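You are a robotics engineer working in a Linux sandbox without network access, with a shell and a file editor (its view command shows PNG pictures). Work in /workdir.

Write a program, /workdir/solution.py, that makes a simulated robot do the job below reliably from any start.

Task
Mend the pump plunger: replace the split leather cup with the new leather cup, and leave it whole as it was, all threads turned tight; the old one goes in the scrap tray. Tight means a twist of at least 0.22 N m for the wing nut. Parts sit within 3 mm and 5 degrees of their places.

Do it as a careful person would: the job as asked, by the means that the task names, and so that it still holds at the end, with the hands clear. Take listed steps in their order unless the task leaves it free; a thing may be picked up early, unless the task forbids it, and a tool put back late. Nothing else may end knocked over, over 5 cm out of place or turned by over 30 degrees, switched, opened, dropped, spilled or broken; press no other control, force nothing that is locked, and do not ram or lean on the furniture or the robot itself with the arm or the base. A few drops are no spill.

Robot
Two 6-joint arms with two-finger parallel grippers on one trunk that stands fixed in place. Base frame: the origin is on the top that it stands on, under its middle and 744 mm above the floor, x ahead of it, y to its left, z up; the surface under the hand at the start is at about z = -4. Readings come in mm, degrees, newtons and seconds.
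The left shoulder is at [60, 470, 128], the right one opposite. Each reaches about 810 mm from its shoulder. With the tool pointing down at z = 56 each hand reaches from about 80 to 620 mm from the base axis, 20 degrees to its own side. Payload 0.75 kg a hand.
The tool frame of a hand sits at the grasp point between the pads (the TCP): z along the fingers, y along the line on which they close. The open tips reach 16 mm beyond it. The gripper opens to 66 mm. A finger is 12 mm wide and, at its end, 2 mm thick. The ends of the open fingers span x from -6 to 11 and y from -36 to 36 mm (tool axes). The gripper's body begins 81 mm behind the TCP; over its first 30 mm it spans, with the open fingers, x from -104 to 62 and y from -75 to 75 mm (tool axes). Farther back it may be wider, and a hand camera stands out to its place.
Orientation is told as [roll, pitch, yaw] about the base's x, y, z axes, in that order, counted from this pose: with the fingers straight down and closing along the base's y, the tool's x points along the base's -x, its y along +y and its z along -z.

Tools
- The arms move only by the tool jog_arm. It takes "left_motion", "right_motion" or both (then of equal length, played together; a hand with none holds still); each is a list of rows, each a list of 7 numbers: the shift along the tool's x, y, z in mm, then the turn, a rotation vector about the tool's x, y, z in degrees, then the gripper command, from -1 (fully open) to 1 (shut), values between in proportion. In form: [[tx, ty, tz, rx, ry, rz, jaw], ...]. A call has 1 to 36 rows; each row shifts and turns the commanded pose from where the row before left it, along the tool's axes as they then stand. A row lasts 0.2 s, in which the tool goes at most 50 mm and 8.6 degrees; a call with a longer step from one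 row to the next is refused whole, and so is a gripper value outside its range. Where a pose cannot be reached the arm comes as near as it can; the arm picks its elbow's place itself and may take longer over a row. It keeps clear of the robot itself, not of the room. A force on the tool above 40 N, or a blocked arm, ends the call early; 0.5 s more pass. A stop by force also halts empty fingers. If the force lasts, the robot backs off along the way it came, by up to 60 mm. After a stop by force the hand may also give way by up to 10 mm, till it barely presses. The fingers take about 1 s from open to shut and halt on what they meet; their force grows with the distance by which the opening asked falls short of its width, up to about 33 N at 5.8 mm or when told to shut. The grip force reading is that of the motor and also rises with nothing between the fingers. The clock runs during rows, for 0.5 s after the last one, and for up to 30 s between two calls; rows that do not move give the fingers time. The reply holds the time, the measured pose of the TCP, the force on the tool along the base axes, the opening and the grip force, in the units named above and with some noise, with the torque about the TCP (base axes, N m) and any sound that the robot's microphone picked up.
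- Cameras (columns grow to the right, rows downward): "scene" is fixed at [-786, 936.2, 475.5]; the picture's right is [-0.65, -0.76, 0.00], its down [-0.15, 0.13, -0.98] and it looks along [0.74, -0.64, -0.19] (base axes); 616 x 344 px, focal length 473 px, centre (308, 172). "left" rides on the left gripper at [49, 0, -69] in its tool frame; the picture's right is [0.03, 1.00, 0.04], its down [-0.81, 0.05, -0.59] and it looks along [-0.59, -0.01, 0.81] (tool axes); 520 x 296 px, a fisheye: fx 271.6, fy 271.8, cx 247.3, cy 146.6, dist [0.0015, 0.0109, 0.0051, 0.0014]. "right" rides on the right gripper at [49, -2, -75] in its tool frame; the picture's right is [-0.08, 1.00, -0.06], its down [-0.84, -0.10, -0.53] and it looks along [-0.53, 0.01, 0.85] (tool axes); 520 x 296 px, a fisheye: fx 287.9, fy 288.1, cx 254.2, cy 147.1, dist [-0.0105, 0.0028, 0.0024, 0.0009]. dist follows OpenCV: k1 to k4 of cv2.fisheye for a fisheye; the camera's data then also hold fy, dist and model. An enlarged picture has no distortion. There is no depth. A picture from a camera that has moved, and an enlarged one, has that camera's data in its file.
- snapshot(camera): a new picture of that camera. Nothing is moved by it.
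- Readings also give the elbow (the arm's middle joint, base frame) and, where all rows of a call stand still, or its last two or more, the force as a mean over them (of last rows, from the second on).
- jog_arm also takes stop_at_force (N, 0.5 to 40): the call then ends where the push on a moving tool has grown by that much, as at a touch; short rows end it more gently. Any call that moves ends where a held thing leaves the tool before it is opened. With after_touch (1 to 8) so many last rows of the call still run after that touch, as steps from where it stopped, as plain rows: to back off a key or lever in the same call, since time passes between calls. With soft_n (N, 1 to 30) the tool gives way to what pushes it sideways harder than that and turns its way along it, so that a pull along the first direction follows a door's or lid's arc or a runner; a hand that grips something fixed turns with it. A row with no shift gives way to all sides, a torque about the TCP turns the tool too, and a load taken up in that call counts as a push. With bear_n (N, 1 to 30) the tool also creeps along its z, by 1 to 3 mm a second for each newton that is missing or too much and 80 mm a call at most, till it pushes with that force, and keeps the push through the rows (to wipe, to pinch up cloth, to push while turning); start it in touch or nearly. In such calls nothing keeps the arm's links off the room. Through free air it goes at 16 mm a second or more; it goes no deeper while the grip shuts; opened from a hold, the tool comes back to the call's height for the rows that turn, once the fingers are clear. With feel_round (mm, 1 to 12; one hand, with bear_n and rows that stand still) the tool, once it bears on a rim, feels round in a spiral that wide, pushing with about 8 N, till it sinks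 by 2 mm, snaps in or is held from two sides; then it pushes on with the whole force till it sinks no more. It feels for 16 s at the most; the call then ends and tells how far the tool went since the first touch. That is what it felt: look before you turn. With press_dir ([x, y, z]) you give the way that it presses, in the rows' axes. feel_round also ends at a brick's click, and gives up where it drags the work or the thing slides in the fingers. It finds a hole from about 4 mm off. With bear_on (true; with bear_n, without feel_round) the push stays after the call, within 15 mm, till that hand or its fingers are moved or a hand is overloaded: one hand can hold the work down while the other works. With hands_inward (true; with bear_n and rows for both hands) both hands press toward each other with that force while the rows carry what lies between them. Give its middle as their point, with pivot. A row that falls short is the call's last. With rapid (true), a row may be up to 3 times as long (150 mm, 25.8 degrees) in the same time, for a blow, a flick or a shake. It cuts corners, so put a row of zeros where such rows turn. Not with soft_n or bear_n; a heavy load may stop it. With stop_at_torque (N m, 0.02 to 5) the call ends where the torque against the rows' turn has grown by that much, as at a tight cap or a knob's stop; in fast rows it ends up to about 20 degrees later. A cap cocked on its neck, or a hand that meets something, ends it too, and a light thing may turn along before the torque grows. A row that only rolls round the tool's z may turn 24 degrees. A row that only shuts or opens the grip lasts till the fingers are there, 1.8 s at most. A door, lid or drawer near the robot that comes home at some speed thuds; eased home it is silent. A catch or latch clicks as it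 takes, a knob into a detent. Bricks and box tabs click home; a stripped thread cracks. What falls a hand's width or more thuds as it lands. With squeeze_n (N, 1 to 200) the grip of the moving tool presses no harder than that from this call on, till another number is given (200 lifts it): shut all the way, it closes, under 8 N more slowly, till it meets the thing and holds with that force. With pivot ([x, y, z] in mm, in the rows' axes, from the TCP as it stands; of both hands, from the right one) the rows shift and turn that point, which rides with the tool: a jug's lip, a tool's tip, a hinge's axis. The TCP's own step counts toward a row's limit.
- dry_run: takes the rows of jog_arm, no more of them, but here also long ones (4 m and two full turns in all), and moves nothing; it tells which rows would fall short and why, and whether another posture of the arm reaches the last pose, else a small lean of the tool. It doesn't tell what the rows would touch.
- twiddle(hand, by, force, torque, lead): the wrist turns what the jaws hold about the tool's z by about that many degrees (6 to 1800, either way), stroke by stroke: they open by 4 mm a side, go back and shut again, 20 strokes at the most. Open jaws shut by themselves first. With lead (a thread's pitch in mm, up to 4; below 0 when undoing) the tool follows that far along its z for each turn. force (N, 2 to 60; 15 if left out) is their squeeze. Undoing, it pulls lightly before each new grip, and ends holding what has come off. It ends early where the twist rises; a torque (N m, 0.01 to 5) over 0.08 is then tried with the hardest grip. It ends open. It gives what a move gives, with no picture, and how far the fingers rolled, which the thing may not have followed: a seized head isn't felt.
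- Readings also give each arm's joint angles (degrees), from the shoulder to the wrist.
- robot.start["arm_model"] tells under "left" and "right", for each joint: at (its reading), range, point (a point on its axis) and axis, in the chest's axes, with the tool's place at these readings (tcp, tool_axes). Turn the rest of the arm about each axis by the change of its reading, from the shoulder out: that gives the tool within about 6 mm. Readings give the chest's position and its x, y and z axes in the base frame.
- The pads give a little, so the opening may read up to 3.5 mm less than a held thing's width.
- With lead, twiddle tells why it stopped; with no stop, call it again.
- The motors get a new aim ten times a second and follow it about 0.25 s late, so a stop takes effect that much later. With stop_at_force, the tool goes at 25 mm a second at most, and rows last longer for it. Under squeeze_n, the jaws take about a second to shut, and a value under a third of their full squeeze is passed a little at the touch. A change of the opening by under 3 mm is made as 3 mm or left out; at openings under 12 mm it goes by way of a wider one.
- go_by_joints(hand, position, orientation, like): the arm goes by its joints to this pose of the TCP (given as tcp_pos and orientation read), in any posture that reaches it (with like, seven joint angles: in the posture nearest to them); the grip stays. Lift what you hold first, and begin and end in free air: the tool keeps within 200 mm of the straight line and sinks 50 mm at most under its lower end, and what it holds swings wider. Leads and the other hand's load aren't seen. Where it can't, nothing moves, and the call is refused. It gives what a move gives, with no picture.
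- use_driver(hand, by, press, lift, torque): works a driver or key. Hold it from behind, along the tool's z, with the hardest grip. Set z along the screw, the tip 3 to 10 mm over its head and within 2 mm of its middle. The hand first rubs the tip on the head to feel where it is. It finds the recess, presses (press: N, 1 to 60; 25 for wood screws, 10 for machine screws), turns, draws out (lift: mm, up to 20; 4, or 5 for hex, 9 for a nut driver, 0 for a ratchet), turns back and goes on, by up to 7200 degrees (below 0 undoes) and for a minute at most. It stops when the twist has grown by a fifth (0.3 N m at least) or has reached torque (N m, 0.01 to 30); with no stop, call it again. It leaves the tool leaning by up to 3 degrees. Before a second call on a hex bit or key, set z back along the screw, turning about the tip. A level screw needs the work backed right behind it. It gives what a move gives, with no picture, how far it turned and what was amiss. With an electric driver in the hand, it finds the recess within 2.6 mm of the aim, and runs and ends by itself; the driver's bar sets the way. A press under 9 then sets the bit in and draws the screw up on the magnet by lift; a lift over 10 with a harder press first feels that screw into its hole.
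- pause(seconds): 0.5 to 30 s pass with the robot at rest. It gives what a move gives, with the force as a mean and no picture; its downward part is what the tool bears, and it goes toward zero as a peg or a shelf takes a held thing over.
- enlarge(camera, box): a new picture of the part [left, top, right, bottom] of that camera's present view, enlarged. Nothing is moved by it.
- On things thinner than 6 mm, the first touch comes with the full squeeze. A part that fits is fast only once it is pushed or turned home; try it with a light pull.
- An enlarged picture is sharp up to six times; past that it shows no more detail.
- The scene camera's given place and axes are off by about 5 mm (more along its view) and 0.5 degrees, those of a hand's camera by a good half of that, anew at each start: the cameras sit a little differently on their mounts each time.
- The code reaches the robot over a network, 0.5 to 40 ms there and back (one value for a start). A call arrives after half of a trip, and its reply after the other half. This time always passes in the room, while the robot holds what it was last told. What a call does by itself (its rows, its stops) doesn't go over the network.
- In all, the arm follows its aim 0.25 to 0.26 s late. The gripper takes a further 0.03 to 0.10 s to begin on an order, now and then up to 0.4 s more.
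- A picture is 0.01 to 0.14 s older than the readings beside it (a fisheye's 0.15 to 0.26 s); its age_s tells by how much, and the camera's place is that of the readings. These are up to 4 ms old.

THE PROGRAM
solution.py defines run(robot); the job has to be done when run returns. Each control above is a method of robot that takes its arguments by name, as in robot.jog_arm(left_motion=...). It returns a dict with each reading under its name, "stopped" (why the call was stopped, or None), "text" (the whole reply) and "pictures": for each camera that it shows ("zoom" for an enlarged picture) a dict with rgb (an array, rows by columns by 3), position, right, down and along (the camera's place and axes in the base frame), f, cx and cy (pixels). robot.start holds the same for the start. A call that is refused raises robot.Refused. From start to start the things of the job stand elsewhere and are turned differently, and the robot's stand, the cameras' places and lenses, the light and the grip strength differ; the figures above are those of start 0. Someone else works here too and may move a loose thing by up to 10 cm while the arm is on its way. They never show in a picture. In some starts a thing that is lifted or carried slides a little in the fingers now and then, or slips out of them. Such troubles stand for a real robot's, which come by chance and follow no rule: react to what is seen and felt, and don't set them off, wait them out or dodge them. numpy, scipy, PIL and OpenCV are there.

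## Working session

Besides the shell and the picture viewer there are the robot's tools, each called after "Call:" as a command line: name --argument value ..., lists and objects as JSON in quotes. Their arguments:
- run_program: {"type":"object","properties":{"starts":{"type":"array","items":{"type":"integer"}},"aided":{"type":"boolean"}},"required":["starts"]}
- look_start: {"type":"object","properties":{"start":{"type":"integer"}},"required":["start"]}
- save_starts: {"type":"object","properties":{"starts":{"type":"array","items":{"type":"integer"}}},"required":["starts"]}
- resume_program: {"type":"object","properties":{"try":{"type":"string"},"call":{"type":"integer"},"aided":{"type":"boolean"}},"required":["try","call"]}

Start 0 reads:
time: 0.0
left_tcp_pos: [299.7, 469.6, 346.6]
left_orientation: [0.0, 0.5, -0.3]
left_wrist_force: [0.0, 0.5, 0.4]
left_torque: [-0.02, 0.01, 0.05]
left_finger_gap: 66.0
left_grip_force: 0.2
left_joint angles: [0.1, -17.9, 0.0, 85.5, 0.0, 113.0, -0.2]
left_elbow: [23.9, 469.8, 431.9]
right_tcp_pos: [293.2, -200.6, 348.2]
right_orientation: [-0.3, 0.3, 0.0]
right_wrist_force: [-0.2, -0.8, -1.3]
right_torque: [0.04, 0.01, 0.01]
right_finger_gap: 66.0
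right_grip_force: 0.0
right_joint angles: [49.1, 5.1, 0.0, 60.0, 0.0, 115.4, 49.0]
right_elbow: [116.0, -405.0, 421.9]
chest position: [-0.0, 0.1, 128.1]
chest axes: [[1.0, 0.0, 0.0], [0.0, 1.0, 0.0], [0.0, 0.0, 1.0]]
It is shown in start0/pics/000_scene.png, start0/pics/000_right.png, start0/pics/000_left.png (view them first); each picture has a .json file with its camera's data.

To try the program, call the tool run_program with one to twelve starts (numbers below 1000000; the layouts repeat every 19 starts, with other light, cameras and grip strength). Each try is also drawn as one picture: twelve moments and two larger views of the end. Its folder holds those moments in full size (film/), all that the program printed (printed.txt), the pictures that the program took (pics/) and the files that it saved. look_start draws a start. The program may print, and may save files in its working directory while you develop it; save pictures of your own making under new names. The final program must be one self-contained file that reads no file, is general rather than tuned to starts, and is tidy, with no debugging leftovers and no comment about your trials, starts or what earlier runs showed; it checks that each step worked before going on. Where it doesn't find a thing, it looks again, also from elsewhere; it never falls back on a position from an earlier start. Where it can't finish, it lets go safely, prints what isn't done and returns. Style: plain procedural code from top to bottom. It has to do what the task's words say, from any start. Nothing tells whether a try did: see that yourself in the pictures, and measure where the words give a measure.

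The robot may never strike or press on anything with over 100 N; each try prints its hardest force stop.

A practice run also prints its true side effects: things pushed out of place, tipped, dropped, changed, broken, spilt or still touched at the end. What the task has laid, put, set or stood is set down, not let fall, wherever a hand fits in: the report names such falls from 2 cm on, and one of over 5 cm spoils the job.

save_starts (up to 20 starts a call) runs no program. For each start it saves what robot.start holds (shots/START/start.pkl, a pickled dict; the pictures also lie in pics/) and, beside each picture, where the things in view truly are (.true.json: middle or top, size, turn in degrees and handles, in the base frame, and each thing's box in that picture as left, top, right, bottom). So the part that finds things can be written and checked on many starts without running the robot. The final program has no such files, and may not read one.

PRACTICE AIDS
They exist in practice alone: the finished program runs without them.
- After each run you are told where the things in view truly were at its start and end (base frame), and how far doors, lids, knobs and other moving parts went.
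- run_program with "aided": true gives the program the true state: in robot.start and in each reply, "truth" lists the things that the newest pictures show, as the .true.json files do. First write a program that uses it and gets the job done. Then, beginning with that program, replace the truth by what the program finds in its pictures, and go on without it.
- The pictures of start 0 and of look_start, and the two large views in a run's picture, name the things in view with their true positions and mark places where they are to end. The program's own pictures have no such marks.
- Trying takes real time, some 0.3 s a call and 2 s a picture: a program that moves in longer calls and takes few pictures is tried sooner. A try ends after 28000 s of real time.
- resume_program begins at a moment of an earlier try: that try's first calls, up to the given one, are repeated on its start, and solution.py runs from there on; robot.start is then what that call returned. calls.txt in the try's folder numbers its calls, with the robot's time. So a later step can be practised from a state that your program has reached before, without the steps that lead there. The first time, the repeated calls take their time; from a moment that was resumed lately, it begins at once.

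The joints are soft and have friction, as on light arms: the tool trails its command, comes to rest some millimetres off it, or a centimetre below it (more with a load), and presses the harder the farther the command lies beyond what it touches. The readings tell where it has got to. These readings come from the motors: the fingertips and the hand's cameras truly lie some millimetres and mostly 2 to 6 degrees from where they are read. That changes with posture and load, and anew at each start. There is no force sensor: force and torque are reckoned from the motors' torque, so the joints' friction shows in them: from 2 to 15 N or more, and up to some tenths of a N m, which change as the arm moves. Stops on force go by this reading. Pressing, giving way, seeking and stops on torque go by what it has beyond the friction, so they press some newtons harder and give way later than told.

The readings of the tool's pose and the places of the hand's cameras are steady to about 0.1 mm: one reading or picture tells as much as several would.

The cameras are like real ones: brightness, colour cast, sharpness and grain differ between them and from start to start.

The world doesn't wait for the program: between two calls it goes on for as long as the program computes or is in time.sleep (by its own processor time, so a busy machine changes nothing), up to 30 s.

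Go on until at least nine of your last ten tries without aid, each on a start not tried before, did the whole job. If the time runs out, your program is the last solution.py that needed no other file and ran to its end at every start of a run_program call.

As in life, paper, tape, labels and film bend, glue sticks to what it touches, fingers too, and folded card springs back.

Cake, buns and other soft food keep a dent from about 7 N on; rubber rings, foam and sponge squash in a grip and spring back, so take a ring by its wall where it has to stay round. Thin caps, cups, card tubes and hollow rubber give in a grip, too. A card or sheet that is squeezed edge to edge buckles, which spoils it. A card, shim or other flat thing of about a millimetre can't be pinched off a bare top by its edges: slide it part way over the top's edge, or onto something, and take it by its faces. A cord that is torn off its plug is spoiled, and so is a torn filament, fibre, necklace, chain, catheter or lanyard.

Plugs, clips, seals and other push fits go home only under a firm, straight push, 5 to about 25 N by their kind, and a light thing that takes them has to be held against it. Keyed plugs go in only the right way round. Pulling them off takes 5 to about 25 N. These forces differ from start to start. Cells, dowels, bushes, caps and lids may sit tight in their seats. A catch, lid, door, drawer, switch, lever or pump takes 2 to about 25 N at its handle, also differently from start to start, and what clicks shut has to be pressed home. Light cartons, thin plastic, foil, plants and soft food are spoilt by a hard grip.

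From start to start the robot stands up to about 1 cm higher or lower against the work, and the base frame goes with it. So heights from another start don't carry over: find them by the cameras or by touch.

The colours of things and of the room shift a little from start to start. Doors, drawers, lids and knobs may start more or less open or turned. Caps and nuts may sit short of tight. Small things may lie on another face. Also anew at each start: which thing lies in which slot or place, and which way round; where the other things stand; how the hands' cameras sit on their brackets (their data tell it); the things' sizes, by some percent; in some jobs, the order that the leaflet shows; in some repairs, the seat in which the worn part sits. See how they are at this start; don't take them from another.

```bash
cd /workdir; ls -laR . | head -50; for f in start0/pics/*.json; do echo $f; cat $f; echo; done; nproc; free -g; python3 -V
```

```text
.:
total 16
drwxr-xr-x  4 agent agent 4096 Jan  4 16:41 .
drwxr-xr-x 22 root  root  4096 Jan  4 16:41 ..
drwxr-xr-x  2 agent agent 4096 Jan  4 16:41 pics
drwxr-xr-x  3 agent agent 4096 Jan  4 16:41 start0

./pics:
total 8
drwxr-xr-x 2 agent agent 4096 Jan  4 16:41 .
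drwxr-xr-x 4 agent agent 4096 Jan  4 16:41 ..

./start0:
total 12
drwxr-xr-x 3 agent agent 4096 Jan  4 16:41 .
drwxr-xr-x 4 agent agent 4096 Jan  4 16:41 ..
drwxr-xr-x 2 agent agent 4096 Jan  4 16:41 pics

./start0/pics:
total 768
drwxr-xr-x 2 agent agent   4096 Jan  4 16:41 .
drwxr-xr-x 3 agent agent   4096 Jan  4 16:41 ..
-rw-r--r-- 1 agent agent    271 Jan  1  1970 000_left.json
-rw-r--r-- 1 agent agent 194861 Jan  1  1970 000_left.png
-rw-r--r-- 1 agent agent    270 Jan  1  1970 000_right.json
-rw-r--r-- 1 agent agent 245997 Jan  1  1970 000_right.png
-rw-r--r-- 1 agent agent    196 Jan  1  1970 000_scene.json
-rw-r--r-- 1 agent agent 316751 Jan  1  1970 000_scene.png
start0/pics/000_left.json
{"position": [250.9, 468.5, 416.4], "right": [-0.0227, 0.999, -0.0387], "down": [0.8103, 0.0411, 0.5846], "along": [0.5856, -0.0182, -0.8104], "f": 271.6, "cx": 247.3, "cy": 146.6, "fy": 271.8, "dist": [0.0015, 0.0109, 0.0051, 0.0014], "model": "fisheye", "age_s": 0.219}
start0/pics/000_right.json
{"position": [243.8, -202.1, 424.2], "right": [0.0787, 0.9951, 0.0588], "down": [0.8448, -0.098, 0.526], "along": [0.5292, 0.0082, -0.8485], "f": 287.9, "cx": 254.2, "cy": 147.1, "fy": 288.1, "dist": [-0.0105, 0.0028, 0.0024, 0.0009], "model": "fisheye", "age_s": 0.233}
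start0/pics/000_scene.json
{"position": [-786.0, 936.2, 475.5], "right": [-0.6534, -0.757, 0.0], "down": [-0.1456, 0.1257, -0.9813], "along": [0.7429, -0.6412, -0.1923], "f": 472.6, "cx": 308.0, "cy": 172.0, "age_s": 0.106}
2
               total        used        free      shared  buff/cache   available
Mem:               3           0           3           0           0           3
Swap:              0           0           0
Python 3.13.15
```

View /workdir/start0/pics/000_scene.png

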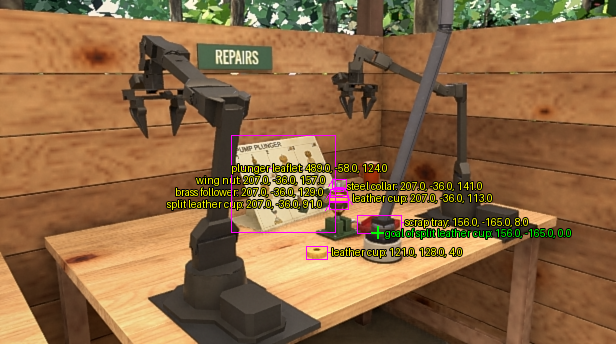

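View /workdir/start0/pics/000_right.png

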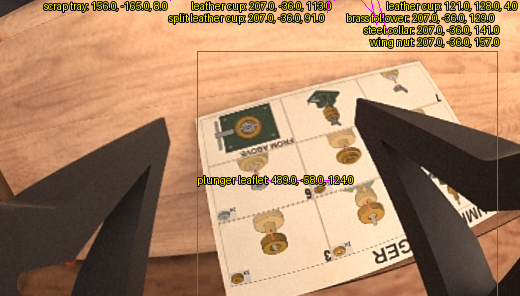

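View /workdir/start0/pics/000_left.png

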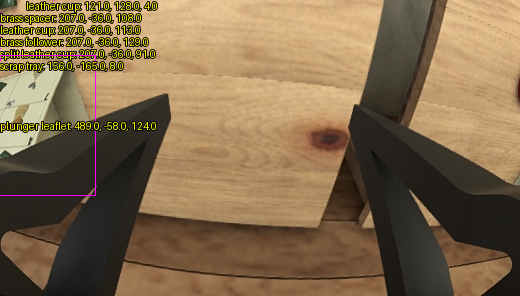

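Call:
save_starts --starts '[0,1,2,3,4,5,6,7,8,9,10,11,12,13,14,15,16,17,18,19]'

```text
shots/0: start.pkl, pics/000_scene.true.json, pics/000_right.true.json, pics/000_left.true.json
shots/1: start.pkl, pics/000_scene.true.json, pics/000_right.true.json, pics/000_left.true.json
shots/2: start.pkl, pics/000_scene.true.json, pics/000_right.true.json, pics/000_left.true.json
shots/3: start.pkl, pics/000_scene.true.json, pics/000_right.true.json, pics/000_left.true.json
shots/4: start.pkl, pics/000_scene.true.json, pics/000_right.true.json, pics/000_left.true.json
shots/5: start.pkl, pics/000_scene.true.json, pics/000_right.true.json, pics/000_left.true.json
shots/6: start.pkl, pics/000_scene.true.json, pics/000_right.true.json, pics/000_left.true.json
shots/7: start.pkl, pics/000_scene.true.json, pics/000_right.true.json, pics/000_left.true.json
shots/8: start.pkl, pics/000_scene.true.json, pics/000_right.true.json, pics/000_left.true.json
shots/9: start.pkl, pics/000_scene.true.json, pics/000_right.true.json, pics/000_left.true.json
shots/10: start.pkl, pics/000_scene.true.json, pics/000_right.true.json, pics/000_left.true.json
shots/11: start.pkl, pics/000_scene.true.json, pics/000_right.true.json, pics/000_left.true.json
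shots/12: start.pkl, pics/000_scene.true.json, pics/000_right.true.json, pics/000_left.true.json
shots/13: start.pkl, pics/000_scene.true.json, pics/000_right.true.json, pics/000_left.true.json
shots/14: start.pkl, pics/000_scene.true.json, pics/000_right.true.json, pics/000_left.true.json
shots/15: start.pkl, pics/000_scene.true.json, pics/000_right.true.json, pics/000_left.true.json
shots/16: start.pkl, pics/000_scene.true.json, pics/000_right.true.json, pics/000_left.true.json
shots/17: start.pkl, pics/000_scene.true.json, pics/000_right.true.json, pics/000_left.true.json
shots/18: start.pkl, pics/000_scene.true.json, pics/000_right.true.json, pics/000_left.true.json
shots/19: start.pkl, pics/000_scene.true.json, pics/000_right.true.json, pics/000_left.true.json
```

```bash
cd /workdir; ls -R shots/0; for f in shots/0/pics/*.true.json; do echo $f; cat $f; echo; done; python3 -c "
import pickle
d=pickle.load(open('shots/0/start.pkl','rb'))
for k,v in d.items():
    if k!='pictures': print(k,v)
print({k:{a:(b if a!='rgb' else b.shape) for a,b in v.items()} for k,v in d['pictures'].items()})
"
```

```text
shots/0:
pics
start.pkl

shots/0/pics:
000_left.json
000_left.png
000_left.true.json
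000_right.json
000_right.png
000_right.true.json
000_scene.json
000_scene.png
000_scene.true.json
shots/0/pics/000_left.true.json
{"time_s": 0.0, "things": [{"name": "leather cup", "centre": [121.0, 128.0, 4.0], "size": [55.0, 55.0, 16.0], "yaw": -16.0, "tilt": 0, "foot_top_z": [-4.0, 12.0], "box": [26, -106, 80, -51]}, {"name": "brass spacer", "centre": [207.0, -36.0, 108.0], "size": [45.0, 45.0, 18.0], "yaw": -91.0, "tilt": 0, "foot_top_z": [99.0, 117.0], "box": [-51, -22, -32, 11]}, {"name": "leather cup", "centre": [207.0, -36.0, 113.0], "size": [55.0, 55.0, 16.0], "yaw": -91.0, "tilt": 0, "foot_top_z": [105.0, 121.0], "box": [-55, -25, -32, 17]}, {"name": "brass follower", "centre": [207.0, -36.0, 129.0], "size": [50.0, 50.0, 16.0], "yaw": -91.0, "tilt": 0, "foot_top_z": [121.0, 136.0], "box": [-54, -6, -46, 13]}, {"name": "steel collar", "centre": [207.0, -36.0, 141.0], "size": [27.0, 27.0, 9.0], "yaw": -91.0, "tilt": 0, "foot_top_z": [136.0, 145.0]}, {"name": "wing nut", "centre": [207.0, -36.0, 157.0], "size": [43.0, 17.0, 23.0], "yaw": 32.0, "tilt": 0, "foot_top_z": [146.0, 168.0]}, {"name": "split leather cup", "centre": [207.0, -36.0, 91.0], "size": [55.0, 55.0, 16.0], "yaw": -91.0, "tilt": 0, "foot_top_z": [83.0, 99.0], "box": [-56, -35, -19, 19]}, {"name": "scrap", "top": [156.0, -165.0, 0.0], "size": [117.0, 98.0], "yaw": -71.0}, {"name": "plunger leaflet", "centre": [489.0, -58.0, 124.0], "size": [404.0, 185.0, 255.0], "yaw": -82.0, "tilt": 0, "foot_top_z": [-4.0, 251.0], "box": [-71, 55, 95, 195]}, {"name": "scrap tray", "centre": [156.0, -165.0, 8.0], "size": [123.0, 103.0, 24.0], "yaw": -71.0, "tilt": 0, "foot_top_z": [-4.0, 20.0], "box": [-47, -63, -11, -14]}]}
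shots/0/pics/000_right.true.json
{"time_s": 0.0, "things": [{"name": "leather cup", "centre": [121.0, 128.0, 4.0], "size": [55.0, 55.0, 16.0], "yaw": -16.0, "tilt": 0, "foot_top_z": [-4.0, 12.0], "box": [394, -100, 441, -54]}, {"name": "brass spacer", "centre": [207.0, -36.0, 108.0], "size": [45.0, 45.0, 18.0], "yaw": -91.0, "tilt": 0, "foot_top_z": [99.0, 117.0]}, {"name": "leather cup", "centre": [207.0, -36.0, 113.0], "size": [55.0, 55.0, 16.0], "yaw": -91.0, "tilt": 0, "foot_top_z": [105.0, 121.0], "box": [338, -71, 382, -17]}, {"name": "brass follower", "centre": [207.0, -36.0, 129.0], "size": [50.0, 50.0, 16.0], "yaw": -91.0, "tilt": 0, "foot_top_z": [121.0, 136.0], "box": [346, -70, 399, -16]}, {"name": "steel collar", "centre": [207.0, -36.0, 141.0], "size": [27.0, 27.0, 9.0], "yaw": -91.0, "tilt": 0, "foot_top_z": [136.0, 145.0], "box": [364, -59, 389, -30]}, {"name": "wing nut", "centre": [207.0, -36.0, 157.0], "size": [43.0, 17.0, 23.0], "yaw": 32.0, "tilt": 0, "foot_top_z": [146.0, 168.0], "box": [370, -68, 406, -25]}, {"name": "split leather cup", "centre": [207.0, -36.0, 91.0], "size": [55.0, 55.0, 16.0], "yaw": -91.0, "tilt": 0, "foot_top_z": [83.0, 99.0], "box": [331, -65, 364, -18]}, {"name": "scrap", "top": [156.0, -165.0, 0.0], "size": [117.0, 98.0], "yaw": -71.0}, {"name": "plunger leaflet", "centre": [489.0, -58.0, 124.0], "size": [404.0, 185.0, 255.0], "yaw": -82.0, "tilt": 0, "foot_top_z": [-4.0, 251.0], "box": [197, 51, 497, 309]}, {"name": "scrap tray", "centre": [156.0, -165.0, 8.0], "size": [123.0, 103.0, 24.0], "yaw": -71.0, "tilt": 0, "foot_top_z": [-4.0, 20.0], "box": [174, -111, 300, -14]}]}
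shots/0/pics/000_scene.true.json
{"time_s": 0.0, "things": [{"name": "leather cup", "centre": [121.0, 128.0, 4.0], "size": [55.0, 55.0, 16.0], "yaw": -16.0, "tilt": 0, "foot_top_z": [-4.0, 12.0], "box": [306, 246, 327, 259]}, {"name": "brass spacer", "centre": [207.0, -36.0, 108.0], "size": [45.0, 45.0, 18.0], "yaw": -91.0, "tilt": 0, "foot_top_z": [99.0, 117.0]}, {"name": "leather cup", "centre": [207.0, -36.0, 113.0], "size": [55.0, 55.0, 16.0], "yaw": -91.0, "tilt": 0, "foot_top_z": [105.0, 121.0], "box": [329, 195, 348, 202]}, {"name": "brass follower", "centre": [207.0, -36.0, 129.0], "size": [50.0, 50.0, 16.0], "yaw": -91.0, "tilt": 0, "foot_top_z": [121.0, 136.0], "box": [330, 189, 347, 197]}, {"name": "steel collar", "centre": [207.0, -36.0, 141.0], "size": [27.0, 27.0, 9.0], "yaw": -91.0, "tilt": 0, "foot_top_z": [136.0, 145.0], "box": [334, 187, 343, 191]}, {"name": "wing nut", "centre": [207.0, -36.0, 157.0], "size": [43.0, 17.0, 23.0], "yaw": 32.0, "tilt": 0, "foot_top_z": [146.0, 168.0], "box": [332, 179, 346, 188]}, {"name": "split leather cup", "centre": [207.0, -36.0, 91.0], "size": [55.0, 55.0, 16.0], "yaw": -91.0, "tilt": 0, "foot_top_z": [83.0, 99.0], "box": [329, 201, 348, 209]}, {"name": "scrap", "top": [156.0, -165.0, 0.0], "size": [117.0, 98.0], "yaw": -71.0}, {"name": "plunger leaflet", "centre": [489.0, -58.0, 124.0], "size": [404.0, 185.0, 255.0], "yaw": -82.0, "tilt": 0, "foot_top_z": [-4.0, 251.0], "box": [231, 135, 335, 232]}, {"name": "scrap tray", "centre": [156.0, -165.0, 8.0], "size": [123.0, 103.0, 24.0], "yaw": -71.0, "tilt": 0, "foot_top_z": [-4.0, 20.0], "box": [357, 215, 401, 233]}]}
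stopped None
text time: 0.0
left_tcp_pos: [299.7, 469.6, 346.6]
left_orientation: [0.0, 0.5, -0.3]
left_wrist_force: [0.0, 0.5, 0.4]
left_torque: [-0.02, 0.01, 0.05]
left_finger_gap: 66.0
left_grip_force: 0.2
left_joint angles: [0.1, -17.9, 0.0, 85.5, 0.0, 113.0, -0.2]
left_elbow: [23.9, 469.8, 431.9]
right_tcp_pos: [293.2, -200.6, 348.2]
right_orientation: [-0.3, 0.3, 0.0]
right_wrist_force: [-0.2, -0.8, -1.3]
right_torque: [0.04, 0.01, 0.01]
right_finger_gap: 66.0
right_grip_force: 0.0
right_joint angles: [49.1, 5.1, 0.0, 60.0, 0.0, 115.4, 49.0]
right_elbow: [116.0, -405.0, 421.9]
chest position: [-0.0, 0.1, 128.1]
chest axes: [[1.0, 0.0, 0.0], [0.0, 1.0, 0.0], [0.0, 0.0, 1.0]]
time 0.0
left_tcp_pos [299.7, 469.6, 346.6]
left_orientation [0.0, 0.5, -0.3]
left_wrist_force [0.0, 0.5, 0.4]
left_torque [-0.02, 0.01, 0.05]
left_finger_gap 66.0
left_grip_force 0.2
left_joint angles [0.1, -17.9, 0.0, 85.5, 0.0, 113.0, -0.2]
left_elbow [23.9, 469.8, 431.9]
right_tcp_pos [293.2, -200.6, 348.2]
right_orientation [-0.3, 0.3, 0.0]
right_wrist_force [-0.2, -0.8, -1.3]
right_torque [0.04, 0.01, 0.01]
right_finger_gap 66.0
right_grip_force 0.0
right_joint angles [49.1, 5.1, 0.0, 60.0, 0.0, 115.4, 49.0]
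right_elbow [116.0, -405.0, 421.9]
chest position [-0.0, 0.1, 128.1]
chest axes [[1.0, 0.0, 0.0], [0.0, 1.0, 0.0], [0.0, 0.0, 1.0]]
arm_model {'left': {'at': [0.15, -17.94, 0.0, 85.49, -0.02, 112.95, -0.16], 'range': [[-175.0, 175.0], [-104.0, 70.0], [0.0, 0.0], [2.0, 178.0], [-175.0, 175.0], [-105.0, 126.0], [-175.0, 175.0]], 'point': [[60.0, 470.0, -48.0], [60.0, 470.0, 0.0], [60.0, 470.0, 0.0], [24.3, 470.1, 303.8], [209.1, 469.6, 380.2], [301.5, 469.4, 418.4], [300.6, 469.4, 313.6]], 'axis': [[0.0, 0.0, -1.0], [0.0025, 1.0, 0.0], [0.0, 0.0, 0.0], [0.0025, 1.0, 0.0], [-0.9242, 0.0023, -0.3819], [0.0024, 1.0, 0.0003], [0.0088, -0.0003, 1.0]], 'slides': [False, False, False, False, False, False, False], 'tcp': [299.9, 469.4, 218.6], 'tool_axes': [[-1.0, 0.0045, 0.008], [0.0045, 1.0, 0.0003], [-0.008, 0.0003, -1.0]]}, 'right': {'at': [49.1, 5.07, 0.0, 60.01, 0.04, 115.42, 49.04], 'range': [[-175.0, 175.0], [-104.0, 70.0], [0.0, 0.0], [2.0, 178.0], [-175.0, 175.0], [-105.0, 126.0], [-175.0, 175.0]], 'point': [[60.0, -470.0, -48.0], [60.0, -470.0, 0.0], [60.0, -470.0, 0.0], [116.2, -405.1, 293.6], [234.9, -268.1, 377.9], [294.3, -199.5, 420.0], [293.7, -200.1, 315.3]], 'axis': [[0.0, 0.0, 1.0], [-0.7558, 0.6548, 0.0], [0.0, 0.0, 0.0], [-0.7558, 0.6548, 0.0], [0.5938, 0.6855, 0.4214], [-0.756, 0.6545, 0.0006], [-0.0061, -0.0061, -1.0]], 'slides': [False, False, False, False, False, False, False], 'tcp': [293.2, -200.7, 220.3], 'tool_axes': [[-1.0, -0.0005, 0.0053], [-0.0005, 1.0, -0.0061], [-0.0053, -0.0061, -1.0]]}}
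{'scene': {'position': array([-786. ,  936.2,  475.5]), 'right': array([-0.6534, -0.757 ,  0.    ]), 'down': array([-0.1456,  0.1257, -0.9813]), 'along': array([ 0.7429, -0.6412, -0.1923]), 'f': 472.6, 'cx': 308.0, 'cy': 172.0, 'age_s': 0.106, 'rgb': (344, 616, 3)}, 'right': {'position': array([ 243.8, -202.1,  424.2]), 'right': array([0.0787, 0.9951, 0.0588]), 'down': array([ 0.8448, -0.098 ,  0.526 ]), 'along': array([ 0.5292,  0.0082, -0.8485]), 'f': 287.9, 'cx': 254.2, 'cy': 147.1, 'fy': 288.1, 'dist': array([-0.0105,  0.0028,  0.0024,  0.0009]), 'model': 'fisheye', 'age_s': 0.233, 'rgb': (296, 520, 3)}, 'left': {'position': array([250.9, 468.5, 416.4]), 'right': array([-0.0227,  0.999 , -0.0387]), 'down': array([0.8103, 0.0411, 0.5846]), 'along': array([ 0.5856, -0.0182, -0.8104]), 'f': 271.6, 'cx': 247.3, 'cy': 146.6, 'fy': 271.8, 'dist': array([0.0015, 0.0109, 0.0051, 0.0014]), 'model': 'fisheye', 'age_s': 0.219, 'rgb': (296, 520, 3)}}
```

```bash
cd /workdir; python3 -c "
import json,pickle
for s in range(20):
    d=json.load(open(f'shots/{s}/pics/000_scene.true.json'))
    p=pickle.load(open(f'shots/{s}/start.pkl','rb'))
    print('---',s,p['left_tcp_pos'],p['right_tcp_pos'],p['pictures']['scene']['position'],p['pictures']['scene']['f'], p['chest position'])
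    for t in sorted(d['things'],key=lambda t:t.get('centre',t.get('top'))[2]):
        if t['name']!='scrap': print('  ',t['name'],t.get('centre'),t['size'],t['yaw'],t.get('tilt'),t.get('foot_top_z'))
"
python3 -c "
from PIL import Image
W=Image.new('RGB',(616*3,344*4))
for s in range(12):
    W.paste(Image.open(f'/workdir/shots/{s}/pics/000_scene.png'),(616*(s%3),344*(s//3)))
W.save('/workdir/pics/m1.png')
"
```

```text
--- 0 [299.7, 469.6, 346.6] [293.2, -200.6, 348.2] [-786.   936.2  475.5] 472.6 [-0.0, 0.1, 128.1]
   leather cup [121.0, 128.0, 4.0] [55.0, 55.0, 16.0] -16.0 0 [-4.0, 12.0]
   scrap tray [156.0, -165.0, 8.0] [123.0, 103.0, 24.0] -71.0 0 [-4.0, 20.0]
   split leather cup [207.0, -36.0, 91.0] [55.0, 55.0, 16.0] -91.0 0 [83.0, 99.0]
   brass spacer [207.0, -36.0, 108.0] [45.0, 45.0, 18.0] -91.0 0 [99.0, 117.0]
   leather cup [207.0, -36.0, 113.0] [55.0, 55.0, 16.0] -91.0 0 [105.0, 121.0]
   plunger leaflet [489.0, -58.0, 124.0] [404.0, 185.0, 255.0] -82.0 0 [-4.0, 251.0]
   brass follower [207.0, -36.0, 129.0] [50.0, 50.0, 16.0] -91.0 0 [121.0, 136.0]
   steel collar [207.0, -36.0, 141.0] [27.0, 27.0, 9.0] -91.0 0 [136.0, 145.0]
   wing nut [207.0, -36.0, 157.0] [43.0, 17.0, 23.0] 32.0 0 [146.0, 168.0]
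--- 1 [275.2, 93.6, 317.5] [255.8, -137.4, 318.3] [-317.3  546.3  545.5] 438.4 [0.0, 0.0, 128.0]
   leather cup [229.0, 146.0, 7.0] [54.0, 54.0, 16.0] -176.0 0 [-1.0, 15.0]
   scrap tray [128.0, -164.0, 11.0] [138.0, 107.0, 24.0] -95.0 0 [-1.0, 23.0]
   split leather cup [222.0, -11.0, 92.0] [54.0, 54.0, 16.0] -86.0 0 [85.0, 100.0]
   leather cup [222.0, -11.0, 114.0] [54.0, 54.0, 16.0] -86.0 0 [106.0, 121.0]
   brass follower [222.0, -11.0, 129.0] [49.0, 49.0, 16.0] -86.0 0 [121.0, 137.0]
   plunger leaflet [463.0, 5.0, 132.0] [422.0, 193.0, 266.0] -80.0 0 [-1.0, 266.0]
   steel collar [222.0, -11.0, 141.0] [26.0, 26.0, 9.0] -86.0 0 [137.0, 146.0]
   wing nut [222.0, -11.0, 158.0] [42.0, 17.0, 22.0] -70.0 0 [147.0, 169.0]
--- 2 [259.1, 132.3, 317.4] [276.7, -89.1, 317.1] [-383.9  543.2  384.5] 448.8 [-0.0, 0.0, 128.0]
   leather cup [244.0, 164.0, -1.0] [57.0, 57.0, 16.0] 86.0 0 [-10.0, 7.0]
   scrap tray [338.0, -215.0, 3.0] [137.0, 112.0, 26.0] -83.0 0 [-10.0, 17.0]
   leather cup [273.0, 59.0, 88.0] [57.0, 57.0, 16.0] -90.0 0 [80.0, 96.0]
   brass spacer [273.0, 59.0, 105.0] [46.0, 46.0, 18.0] -90.0 0 [96.0, 114.0]
   split leather cup [273.0, 59.0, 110.0] [57.0, 57.0, 16.0] -90.0 0 [102.0, 118.0]
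   plunger leaflet [531.0, 182.0, 116.0] [398.0, 182.0, 251.0] -73.0 0 [-10.0, 242.0]
   brass follower [273.0, 59.0, 127.0] [51.0, 51.0, 16.0] -90.0 0 [118.0, 135.0]
   steel collar [273.0, 59.0, 139.0] [28.0, 28.0, 9.0] -90.0 0 [135.0, 144.0]
   wing nut [273.0, 59.0, 156.0] [45.0, 18.0, 23.0] -90.0 0 [144.0, 167.0]
--- 3 [300.2, 470.0, 326.1] [312.6, -278.6, 328.3] [ 934.2 -288.1  528. ] 406.6 [0.0, 0.1, 128.0]
   leather cup [293.0, -157.0, 1.0] [60.0, 60.0, 17.0] -160.0 0 [-8.0, 9.0]
   leather cup [155.0, -121.0, 94.0] [60.0, 60.0, 17.0] 97.0 0 [86.0, 103.0]
   split leather cup [155.0, -121.0, 118.0] [60.0, 60.0, 17.0] 97.0 0 [109.0, 126.0]
   brass follower [155.0, -121.0, 135.0] [54.0, 54.0, 17.0] 97.0 0 [126.0, 143.0]
   steel collar [155.0, -121.0, 148.0] [29.0, 29.0, 10.0] 97.0 0 [143.0, 153.0]
   wing nut [155.0, -121.0, 165.0] [47.0, 19.0, 25.0] 97.0 0 [153.0, 178.0]
--- 4 [311.6, 169.7, 321.2] [274.3, -96.9, 320.9] [-261.   526.4  563. ] 402.7 [0.1, -0.1, 127.9]
   leather cup [263.0, 216.0, 7.0] [55.0, 55.0, 16.0] 112.0 0 [-1.0, 15.0]
   scrap tray [253.0, -218.0, 11.0] [137.0, 113.0, 25.0] -91.0 0 [-1.0, 24.0]
   split leather cup [306.0, 42.0, 94.0] [55.0, 55.0, 16.0] -95.0 0 [86.0, 102.0]
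   leather cup [306.0, 42.0, 116.0] [55.0, 55.0, 16.0] -95.0 0 [108.0, 124.0]
   plunger leaflet [574.0, 82.0, 129.0] [412.0, 189.0, 260.0] -83.0 0 [-1.0, 259.0]
   brass follower [306.0, 42.0, 131.0] [50.0, 50.0, 16.0] -95.0 0 [123.0, 139.0]
   steel collar [306.0, 42.0, 144.0] [27.0, 27.0, 9.0] -95.0 0 [139.0, 148.0]
   wing nut [306.0, 42.0, 160.0] [43.0, 17.0, 23.0] -95.0 0 [148.0, 171.0]
--- 5 [300.1, 469.6, 341.0] [291.1, -203.4, 344.4] [  373.7 -1516.5   554.5] 472.6 [-0.2, 0.0, 128.1]
   leather cup [259.0, -151.0, 4.0] [56.0, 56.0, 16.0] -12.0 0 [-4.0, 12.0]
   leather cup [139.0, -55.0, 92.0] [56.0, 56.0, 16.0] 84.0 0 [84.0, 100.0]
   split leather cup [139.0, -55.0, 114.0] [56.0, 56.0, 16.0] 84.0 0 [106.0, 122.0]
   brass follower [139.0, -55.0, 130.0] [50.0, 50.0, 16.0] 84.0 0 [122.0, 138.0]
   steel collar [139.0, -55.0, 143.0] [27.0, 27.0, 9.0] 84.0 0 [138.0, 147.0]
   wing nut [139.0, -55.0, 159.0] [44.0, 18.0, 23.0] 84.0 0 [147.0, 171.0]
--- 6 [272.2, 102.7, 314.5] [263.2, -122.0, 314.0] [ 572.6 -714.7  418.1] 416.7 [0.0, -0.2, 128.0]
   leather cup [215.0, -165.0, 3.0] [54.0, 54.0, 16.0] 67.0 0 [-5.0, 11.0]
   scrap tray [160.0, 170.0, 8.0] [137.0, 103.0, 26.0] 62.0 0 [-5.0, 21.0]
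   leather cup [167.0, -2.0, 88.0] [54.0, 54.0, 16.0] 85.0 0 [81.0, 96.0]
   brass spacer [167.0, -2.0, 105.0] [44.0, 44.0, 17.0] 85.0 0 [96.0, 114.0]
   split leather cup [167.0, -2.0, 110.0] [54.0, 54.0, 16.0] 85.0 0 [102.0, 118.0]
   brass follower [167.0, -2.0, 125.0] [49.0, 49.0, 16.0] 85.0 0 [118.0, 133.0]
   steel collar [167.0, -2.0, 137.0] [26.0, 26.0, 9.0] 85.0 0 [133.0, 142.0]
   wing nut [167.0, -2.0, 156.0] [43.0, 17.0, 22.0] 176.0 0 [144.0, 167.0]
--- 7 [258.9, 131.8, 317.8] [259.0, -132.4, 318.1] [-342.4  491.9  429.1] 468.4 [0.0, -0.1, 128.2]
   leather cup [356.0, 128.0, 5.0] [55.0, 55.0, 16.0] -139.0 0 [-2.0, 13.0]
   scrap tray [250.0, -158.0, 11.0] [125.0, 116.0, 27.0] -89.0 0 [-2.0, 24.0]
   leather cup [295.0, 11.0, 92.0] [55.0, 55.0, 16.0] -88.0 0 [84.0, 99.0]
   brass spacer [295.0, 11.0, 108.0] [44.0, 44.0, 18.0] -88.0 0 [99.0, 117.0]
   split leather cup [295.0, 11.0, 113.0] [55.0, 55.0, 16.0] -88.0 0 [105.0, 121.0]
   plunger leaflet [575.0, 47.0, 123.0] [397.0, 182.0, 251.0] -84.0 0 [-2.0, 248.0]
   brass follower [295.0, 11.0, 129.0] [49.0, 49.0, 16.0] -88.0 0 [121.0, 137.0]
   steel collar [295.0, 11.0, 141.0] [26.0, 26.0, 9.0] -88.0 0 [137.0, 145.0]
   wing nut [295.0, 11.0, 159.0] [43.0, 17.0, 23.0] -53.0 0 [148.0, 170.0]
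--- 8 [266.8, 115.2, 307.0] [279.7, -78.9, 305.8] [-312.3  489.4  545.8] 431.6 [-0.0, -0.0, 128.0]
   leather cup [286.0, 231.0, 2.0] [52.0, 52.0, 15.0] -9.0 0 [-5.0, 10.0]
   scrap tray [253.0, -235.0, 9.0] [135.0, 113.0, 27.0] -106.0 0 [-5.0, 22.0]
   split leather cup [276.0, 25.0, 84.0] [52.0, 52.0, 15.0] -88.0 0 [77.0, 92.0]
   leather cup [276.0, 25.0, 105.0] [52.0, 52.0, 15.0] -88.0 0 [98.0, 112.0]
   brass follower [276.0, 25.0, 120.0] [47.0, 47.0, 15.0] -88.0 0 [112.0, 127.0]
   plunger leaflet [556.0, 55.0, 127.0] [417.0, 191.0, 263.0] -80.0 0 [-5.0, 258.0]
   steel collar [276.0, 25.0, 132.0] [25.0, 25.0, 8.0] -88.0 0 [127.0, 136.0]
   wing nut [276.0, 25.0, 147.0] [41.0, 16.0, 22.0] 128.0 0 [136.0, 158.0]
--- 9 [306.2, 179.5, 315.1] [281.0, -75.5, 313.9] [-333.9 -590.4  581.8] 414.6 [0.0, -0.2, 128.0]
   leather cup [244.0, 192.0, -2.0] [56.0, 56.0, 16.0] 93.0 0 [-10.0, 6.0]
   scrap tray [158.0, -166.0, 2.0] [132.0, 112.0, 25.0] -54.0 0 [-10.0, 15.0]
   leather cup [218.0, 74.0, 86.0] [56.0, 56.0, 16.0] -89.0 0 [78.0, 94.0]
   split leather cup [218.0, 74.0, 108.0] [56.0, 56.0, 16.0] -89.0 0 [100.0, 116.0]
   brass follower [218.0, 74.0, 124.0] [50.0, 50.0, 16.0] -89.0 0 [116.0, 132.0]
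   plunger leaflet [509.0, 213.0, 129.0] [442.0, 202.0, 279.0] -98.0 0 [-10.0, 269.0]
   steel collar [218.0, 74.0, 137.0] [27.0, 27.0, 9.0] -89.0 0 [132.0, 141.0]
   wing nut [218.0, 74.0, 153.0] [44.0, 18.0, 23.0] -11.0 0 [141.0, 165.0]
--- 10 [259.5, 130.2, 306.7] [277.8, -84.1, 305.2] [-321.8  641.   544.9] 472.4 [-0.0, -0.1, 128.1]
   leather cup [270.0, 193.0, 0.0] [53.0, 53.0, 15.0] 141.0 0 [-8.0, 7.0]
   scrap tray [96.0, -214.0, 5.0] [133.0, 107.0, 27.0] -118.0 0 [-8.0, 19.0]
   split leather cup [180.0, 42.0, 83.0] [53.0, 53.0, 15.0] -83.0 0 [75.0, 90.0]
   leather cup [180.0, 42.0, 103.0] [53.0, 53.0, 15.0] -83.0 0 [96.0, 111.0]
   brass follower [180.0, 42.0, 118.0] [47.0, 47.0, 15.0] -83.0 0 [111.0, 126.0]
   plunger leaflet [443.0, 103.0, 122.0] [410.0, 188.0, 259.0] -86.0 0 [-8.0, 251.0]
   steel collar [180.0, 42.0, 130.0] [25.0, 25.0, 8.0] -83.0 0 [126.0, 134.0]
   wing nut [180.0, 42.0, 146.0] [41.0, 17.0, 22.0] 46.0 0 [135.0, 157.0]
--- 11 [268.9, 231.7, 330.7] [300.2, -469.7, 326.0] [-10.3 875.8 554.8] 472.6 [0.2, 0.0, 128.1]
   leather cup [183.0, 56.0, 3.0] [59.0, 59.0, 17.0] 49.0 0 [-6.0, 11.0]
   split leather cup [265.0, 163.0, 97.0] [59.0, 59.0, 17.0] -84.0 0 [88.0, 105.0]
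   leather cup [265.0, 163.0, 120.0] [59.0, 59.0, 17.0] -84.0 0 [111.0, 128.0]
   plunger leaflet [554.0, 250.0, 134.0] [442.0, 203.0, 280.0] -99.0 0 [-6.0, 274.0]
   brass follower [265.0, 163.0, 137.0] [53.0, 53.0, 17.0] -84.0 0 [128.0, 146.0]
   steel collar [265.0, 163.0, 150.0] [29.0, 29.0, 10.0] -84.0 0 [146.0, 155.0]
   wing nut [265.0, 163.0, 169.0] [47.0, 19.0, 25.0] -77.0 0 [156.0, 181.0]
--- 12 [267.2, 113.7, 329.8] [271.2, -104.9, 328.0] [-385.3  597.   446.6] 472.6 [-0.0, -0.1, 128.1]
   leather cup [304.0, 105.0, 5.0] [59.0, 59.0, 17.0] 139.0 0 [-4.0, 13.0]
   scrap tray [158.0, -144.0, 8.0] [129.0, 119.0, 24.0] -112.0 0 [-4.0, 20.0]
   leather cup [261.0, 8.0, 97.0] [59.0, 59.0, 17.0] -95.0 0 [89.0, 106.0]
   brass spacer [261.0, 8.0, 115.0] [48.0, 48.0, 19.0] -95.0 0 [106.0, 125.0]
   split leather cup [261.0, 8.0, 120.0] [59.0, 59.0, 17.0] -95.0 0 [112.0, 129.0]
   plunger leaflet [533.0, 78.0, 133.0] [433.0, 199.0, 274.0] -91.0 0 [-4.0, 270.0]
   brass follower [261.0, 8.0, 137.0] [53.0, 53.0, 17.0] -95.0 0 [129.0, 146.0]
   steel collar [261.0, 8.0, 150.0] [28.0, 28.0, 9.0] -95.0 0 [146.0, 155.0]
   wing nut [261.0, 8.0, 169.0] [46.0, 18.0, 24.0] 100.0 0 [157.0, 181.0]
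--- 13 [269.1, 231.2, 308.4] [300.2, -470.0, 325.9] [-224.5  755.8  362.1] 400.3 [0.2, 0.1, 128.0]
   leather cup [18.0, 181.0, 4.0] [52.0, 52.0, 15.0] -17.0 0 [-4.0, 11.0]
   scrap tray [164.0, -215.0, 8.0] [139.0, 112.0, 24.0] -104.0 0 [-4.0, 20.0]
   shed mug [540.0, -540.0, 48.0] [121.0, 80.0, 103.0] 11.0 0 [-4.0, 99.0]
   leather cup [120.0, 89.0, 85.0] [52.0, 52.0, 15.0] -93.0 0 [78.0, 93.0]
   brass spacer [120.0, 89.0, 101.0] [42.0, 42.0, 17.0] -93.0 0 [93.0, 110.0]
   split leather cup [120.0, 89.0, 106.0] [52.0, 52.0, 15.0] -93.0 0 [98.0, 113.0]
   brass follower [120.0, 89.0, 121.0] [47.0, 47.0, 15.0] -93.0 0 [113.0, 128.0]
   plunger leaflet [320.0, 88.0, 121.0] [395.0, 181.0, 249.0] -82.0 0 [-4.0, 245.0]
   steel collar [120.0, 89.0, 132.0] [25.0, 25.0, 8.0] -93.0 0 [128.0, 137.0]
   wing nut [120.0, 89.0, 147.0] [41.0, 16.0, 22.0] -93.0 0 [137.0, 158.0]
--- 14 [297.0, 194.2, 308.1] [269.6, -108.6, 306.9] [-299.6  673.1  390.8] 472.6 [-0.1, -0.0, 128.1]
   leather cup [311.0, 125.0, 3.0] [52.0, 52.0, 15.0] -17.0 0 [-5.0, 10.0]
   scrap tray [127.0, -130.0, 7.0] [127.0, 117.0, 23.0] -118.0 0 [-5.0, 19.0]
   leather cup [261.0, 42.0, 85.0] [52.0, 52.0, 15.0] -90.0 0 [77.0, 92.0]
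   brass spacer [261.0, 42.0, 101.0] [42.0, 42.0, 17.0] -90.0 0 [92.0, 109.0]
   split leather cup [261.0, 42.0, 105.0] [52.0, 52.0, 15.0] -90.0 0 [98.0, 113.0]
   brass follower [261.0, 42.0, 120.0] [47.0, 47.0, 15.0] -90.0 0 [113.0, 128.0]
   plunger leaflet [502.0, -79.0, 127.0] [418.0, 192.0, 264.0] -87.0 0 [-5.0, 259.0]
   steel collar [261.0, 42.0, 132.0] [25.0, 25.0, 8.0] -90.0 0 [128.0, 136.0]
   wing nut [261.0, 42.0, 148.0] [41.0, 16.0, 22.0] -12.0 0 [137.0, 159.0]
--- 15 [299.9, 470.3, 325.8] [317.8, -273.3, 322.5] [ 822.2 -923.6  431.2] 472.6 [-0.0, 0.2, 128.1]
   leather cup [9.0, -146.0, 4.0] [56.0, 56.0, 16.0] 107.0 0 [-4.0, 12.0]
   leather cup [108.0, -71.0, 93.0] [56.0, 56.0, 16.0] 89.0 0 [85.0, 101.0]
   brass spacer [108.0, -71.0, 110.0] [46.0, 46.0, 18.0] 89.0 0 [101.0, 119.0]
   split leather cup [108.0, -71.0, 115.0] [56.0, 56.0, 16.0] 89.0 0 [107.0, 123.0]
   brass follower [108.0, -71.0, 131.0] [51.0, 51.0, 16.0] 89.0 0 [123.0, 139.0]
   steel collar [108.0, -71.0, 144.0] [27.0, 27.0, 9.0] 89.0 0 [139.0, 148.0]
   wing nut [108.0, -71.0, 160.0] [44.0, 18.0, 23.0] 89.0 0 [148.0, 172.0]
--- 16 [381.5, 441.0, 310.8] [300.4, -470.4, 325.8] [126.8 920.7 420.7] 472.6 [0.0, -0.1, 128.0]
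   leather cup [142.0, 113.0, 3.0] [53.0, 53.0, 15.0] -90.0 0 [-5.0, 10.0]
   split leather cup [244.0, 147.0, 86.0] [53.0, 53.0, 15.0] -91.0 0 [79.0, 94.0]
   brass spacer [244.0, 147.0, 102.0] [43.0, 43.0, 17.0] -91.0 0 [94.0, 111.0]
   leather cup [244.0, 147.0, 107.0] [53.0, 53.0, 15.0] -91.0 0 [100.0, 115.0]
   brass follower [244.0, 147.0, 122.0] [48.0, 48.0, 15.0] -91.0 0 [115.0, 130.0]
   steel collar [244.0, 147.0, 134.0] [26.0, 26.0, 9.0] -91.0 0 [130.0, 139.0]
   wing nut [244.0, 147.0, 151.0] [42.0, 17.0, 22.0] -14.0 0 [140.0, 162.0]
--- 17 [282.9, 214.3, 323.1] [300.0, -470.0, 326.3] [-196.8  584.9  466.7] 362.5 [-0.2, 0.1, 127.9]
   leather cup [170.0, 154.0, 5.0] [56.0, 56.0, 16.0] 145.0 0 [-3.0, 13.0]
   leather cup [246.0, 51.0, 93.0] [56.0, 56.0, 16.0] -86.0 0 [85.0, 102.0]
   split leather cup [246.0, 51.0, 116.0] [56.0, 56.0, 16.0] -86.0 0 [108.0, 124.0]
   plunger leaflet [491.0, -23.0, 127.0] [411.0, 188.0, 259.0] -87.0 0 [-3.0, 256.0]
   brass follower [246.0, 51.0, 132.0] [50.0, 50.0, 16.0] -86.0 0 [124.0, 140.0]
   steel collar [246.0, 51.0, 144.0] [27.0, 27.0, 9.0] -86.0 0 [140.0, 149.0]
   wing nut [246.0, 51.0, 161.0] [44.0, 18.0, 23.0] -158.0 0 [150.0, 173.0]
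--- 18 [258.7, 131.6, 333.8] [274.6, -94.5, 333.0] [-386.5 -584.9  355.9] 415.5 [0.1, -0.1, 127.9]
   leather cup [317.0, 176.0, 8.0] [59.0, 59.0, 17.0] 84.0 0 [-1.0, 16.0]
   scrap tray [141.0, -131.0, 12.0] [124.0, 113.0, 26.0] -114.0 0 [-1.0, 25.0]
   split leather cup [266.0, 39.0, 101.0] [59.0, 59.0, 17.0] -88.0 0 [93.0, 110.0]
   brass spacer [266.0, 39.0, 119.0] [48.0, 48.0, 19.0] -88.0 0 [110.0, 129.0]
   leather cup [266.0, 39.0, 124.0] [59.0, 59.0, 17.0] -88.0 0 [116.0, 133.0]
   plunger leaflet [538.0, -25.0, 138.0] [439.0, 201.0, 277.0] -94.0 0 [-1.0, 276.0]
   brass follower [266.0, 39.0, 141.0] [53.0, 53.0, 17.0] -88.0 0 [133.0, 150.0]
   steel collar [266.0, 39.0, 155.0] [29.0, 29.0, 10.0] -88.0 0 [150.0, 160.0]
   wing nut [266.0, 39.0, 172.0] [47.0, 19.0, 25.0] -88.0 0 [160.0, 184.0]
--- 19 [300.0, 469.8, 325.9] [304.3, -182.5, 318.9] [-739.2  909.5  665.1] 472.6 [0.0, 0.0, 128.0]
   leather cup [121.0, 127.0, 4.0] [55.0, 55.0, 16.0] -16.0 0 [-4.0, 12.0]
   scrap tray [156.0, -165.0, 8.0] [123.0, 103.0, 24.0] -71.0 0 [-4.0, 20.0]
   split leather cup [207.0, -36.0, 91.0] [55.0, 55.0, 16.0] -91.0 0 [83.0, 99.0]
   brass spacer [207.0, -36.0, 108.0] [45.0, 45.0, 18.0] -91.0 0 [99.0, 117.0]
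   leather cup [207.0, -36.0, 113.0] [55.0, 55.0, 16.0] -91.0 0 [105.0, 121.0]
   plunger leaflet [489.0, -58.0, 124.0] [404.0, 185.0, 255.0] -82.0 0 [-4.0, 251.0]
   brass follower [207.0, -36.0, 129.0] [50.0, 50.0, 16.0] -91.0 0 [121.0, 136.0]
   steel collar [207.0, -36.0, 141.0] [27.0, 27.0, 9.0] -91.0 0 [136.0, 145.0]
   wing nut [207.0, -36.0, 157.0] [43.0, 17.0, 23.0] 32.0 0 [146.0, 168.0]
```

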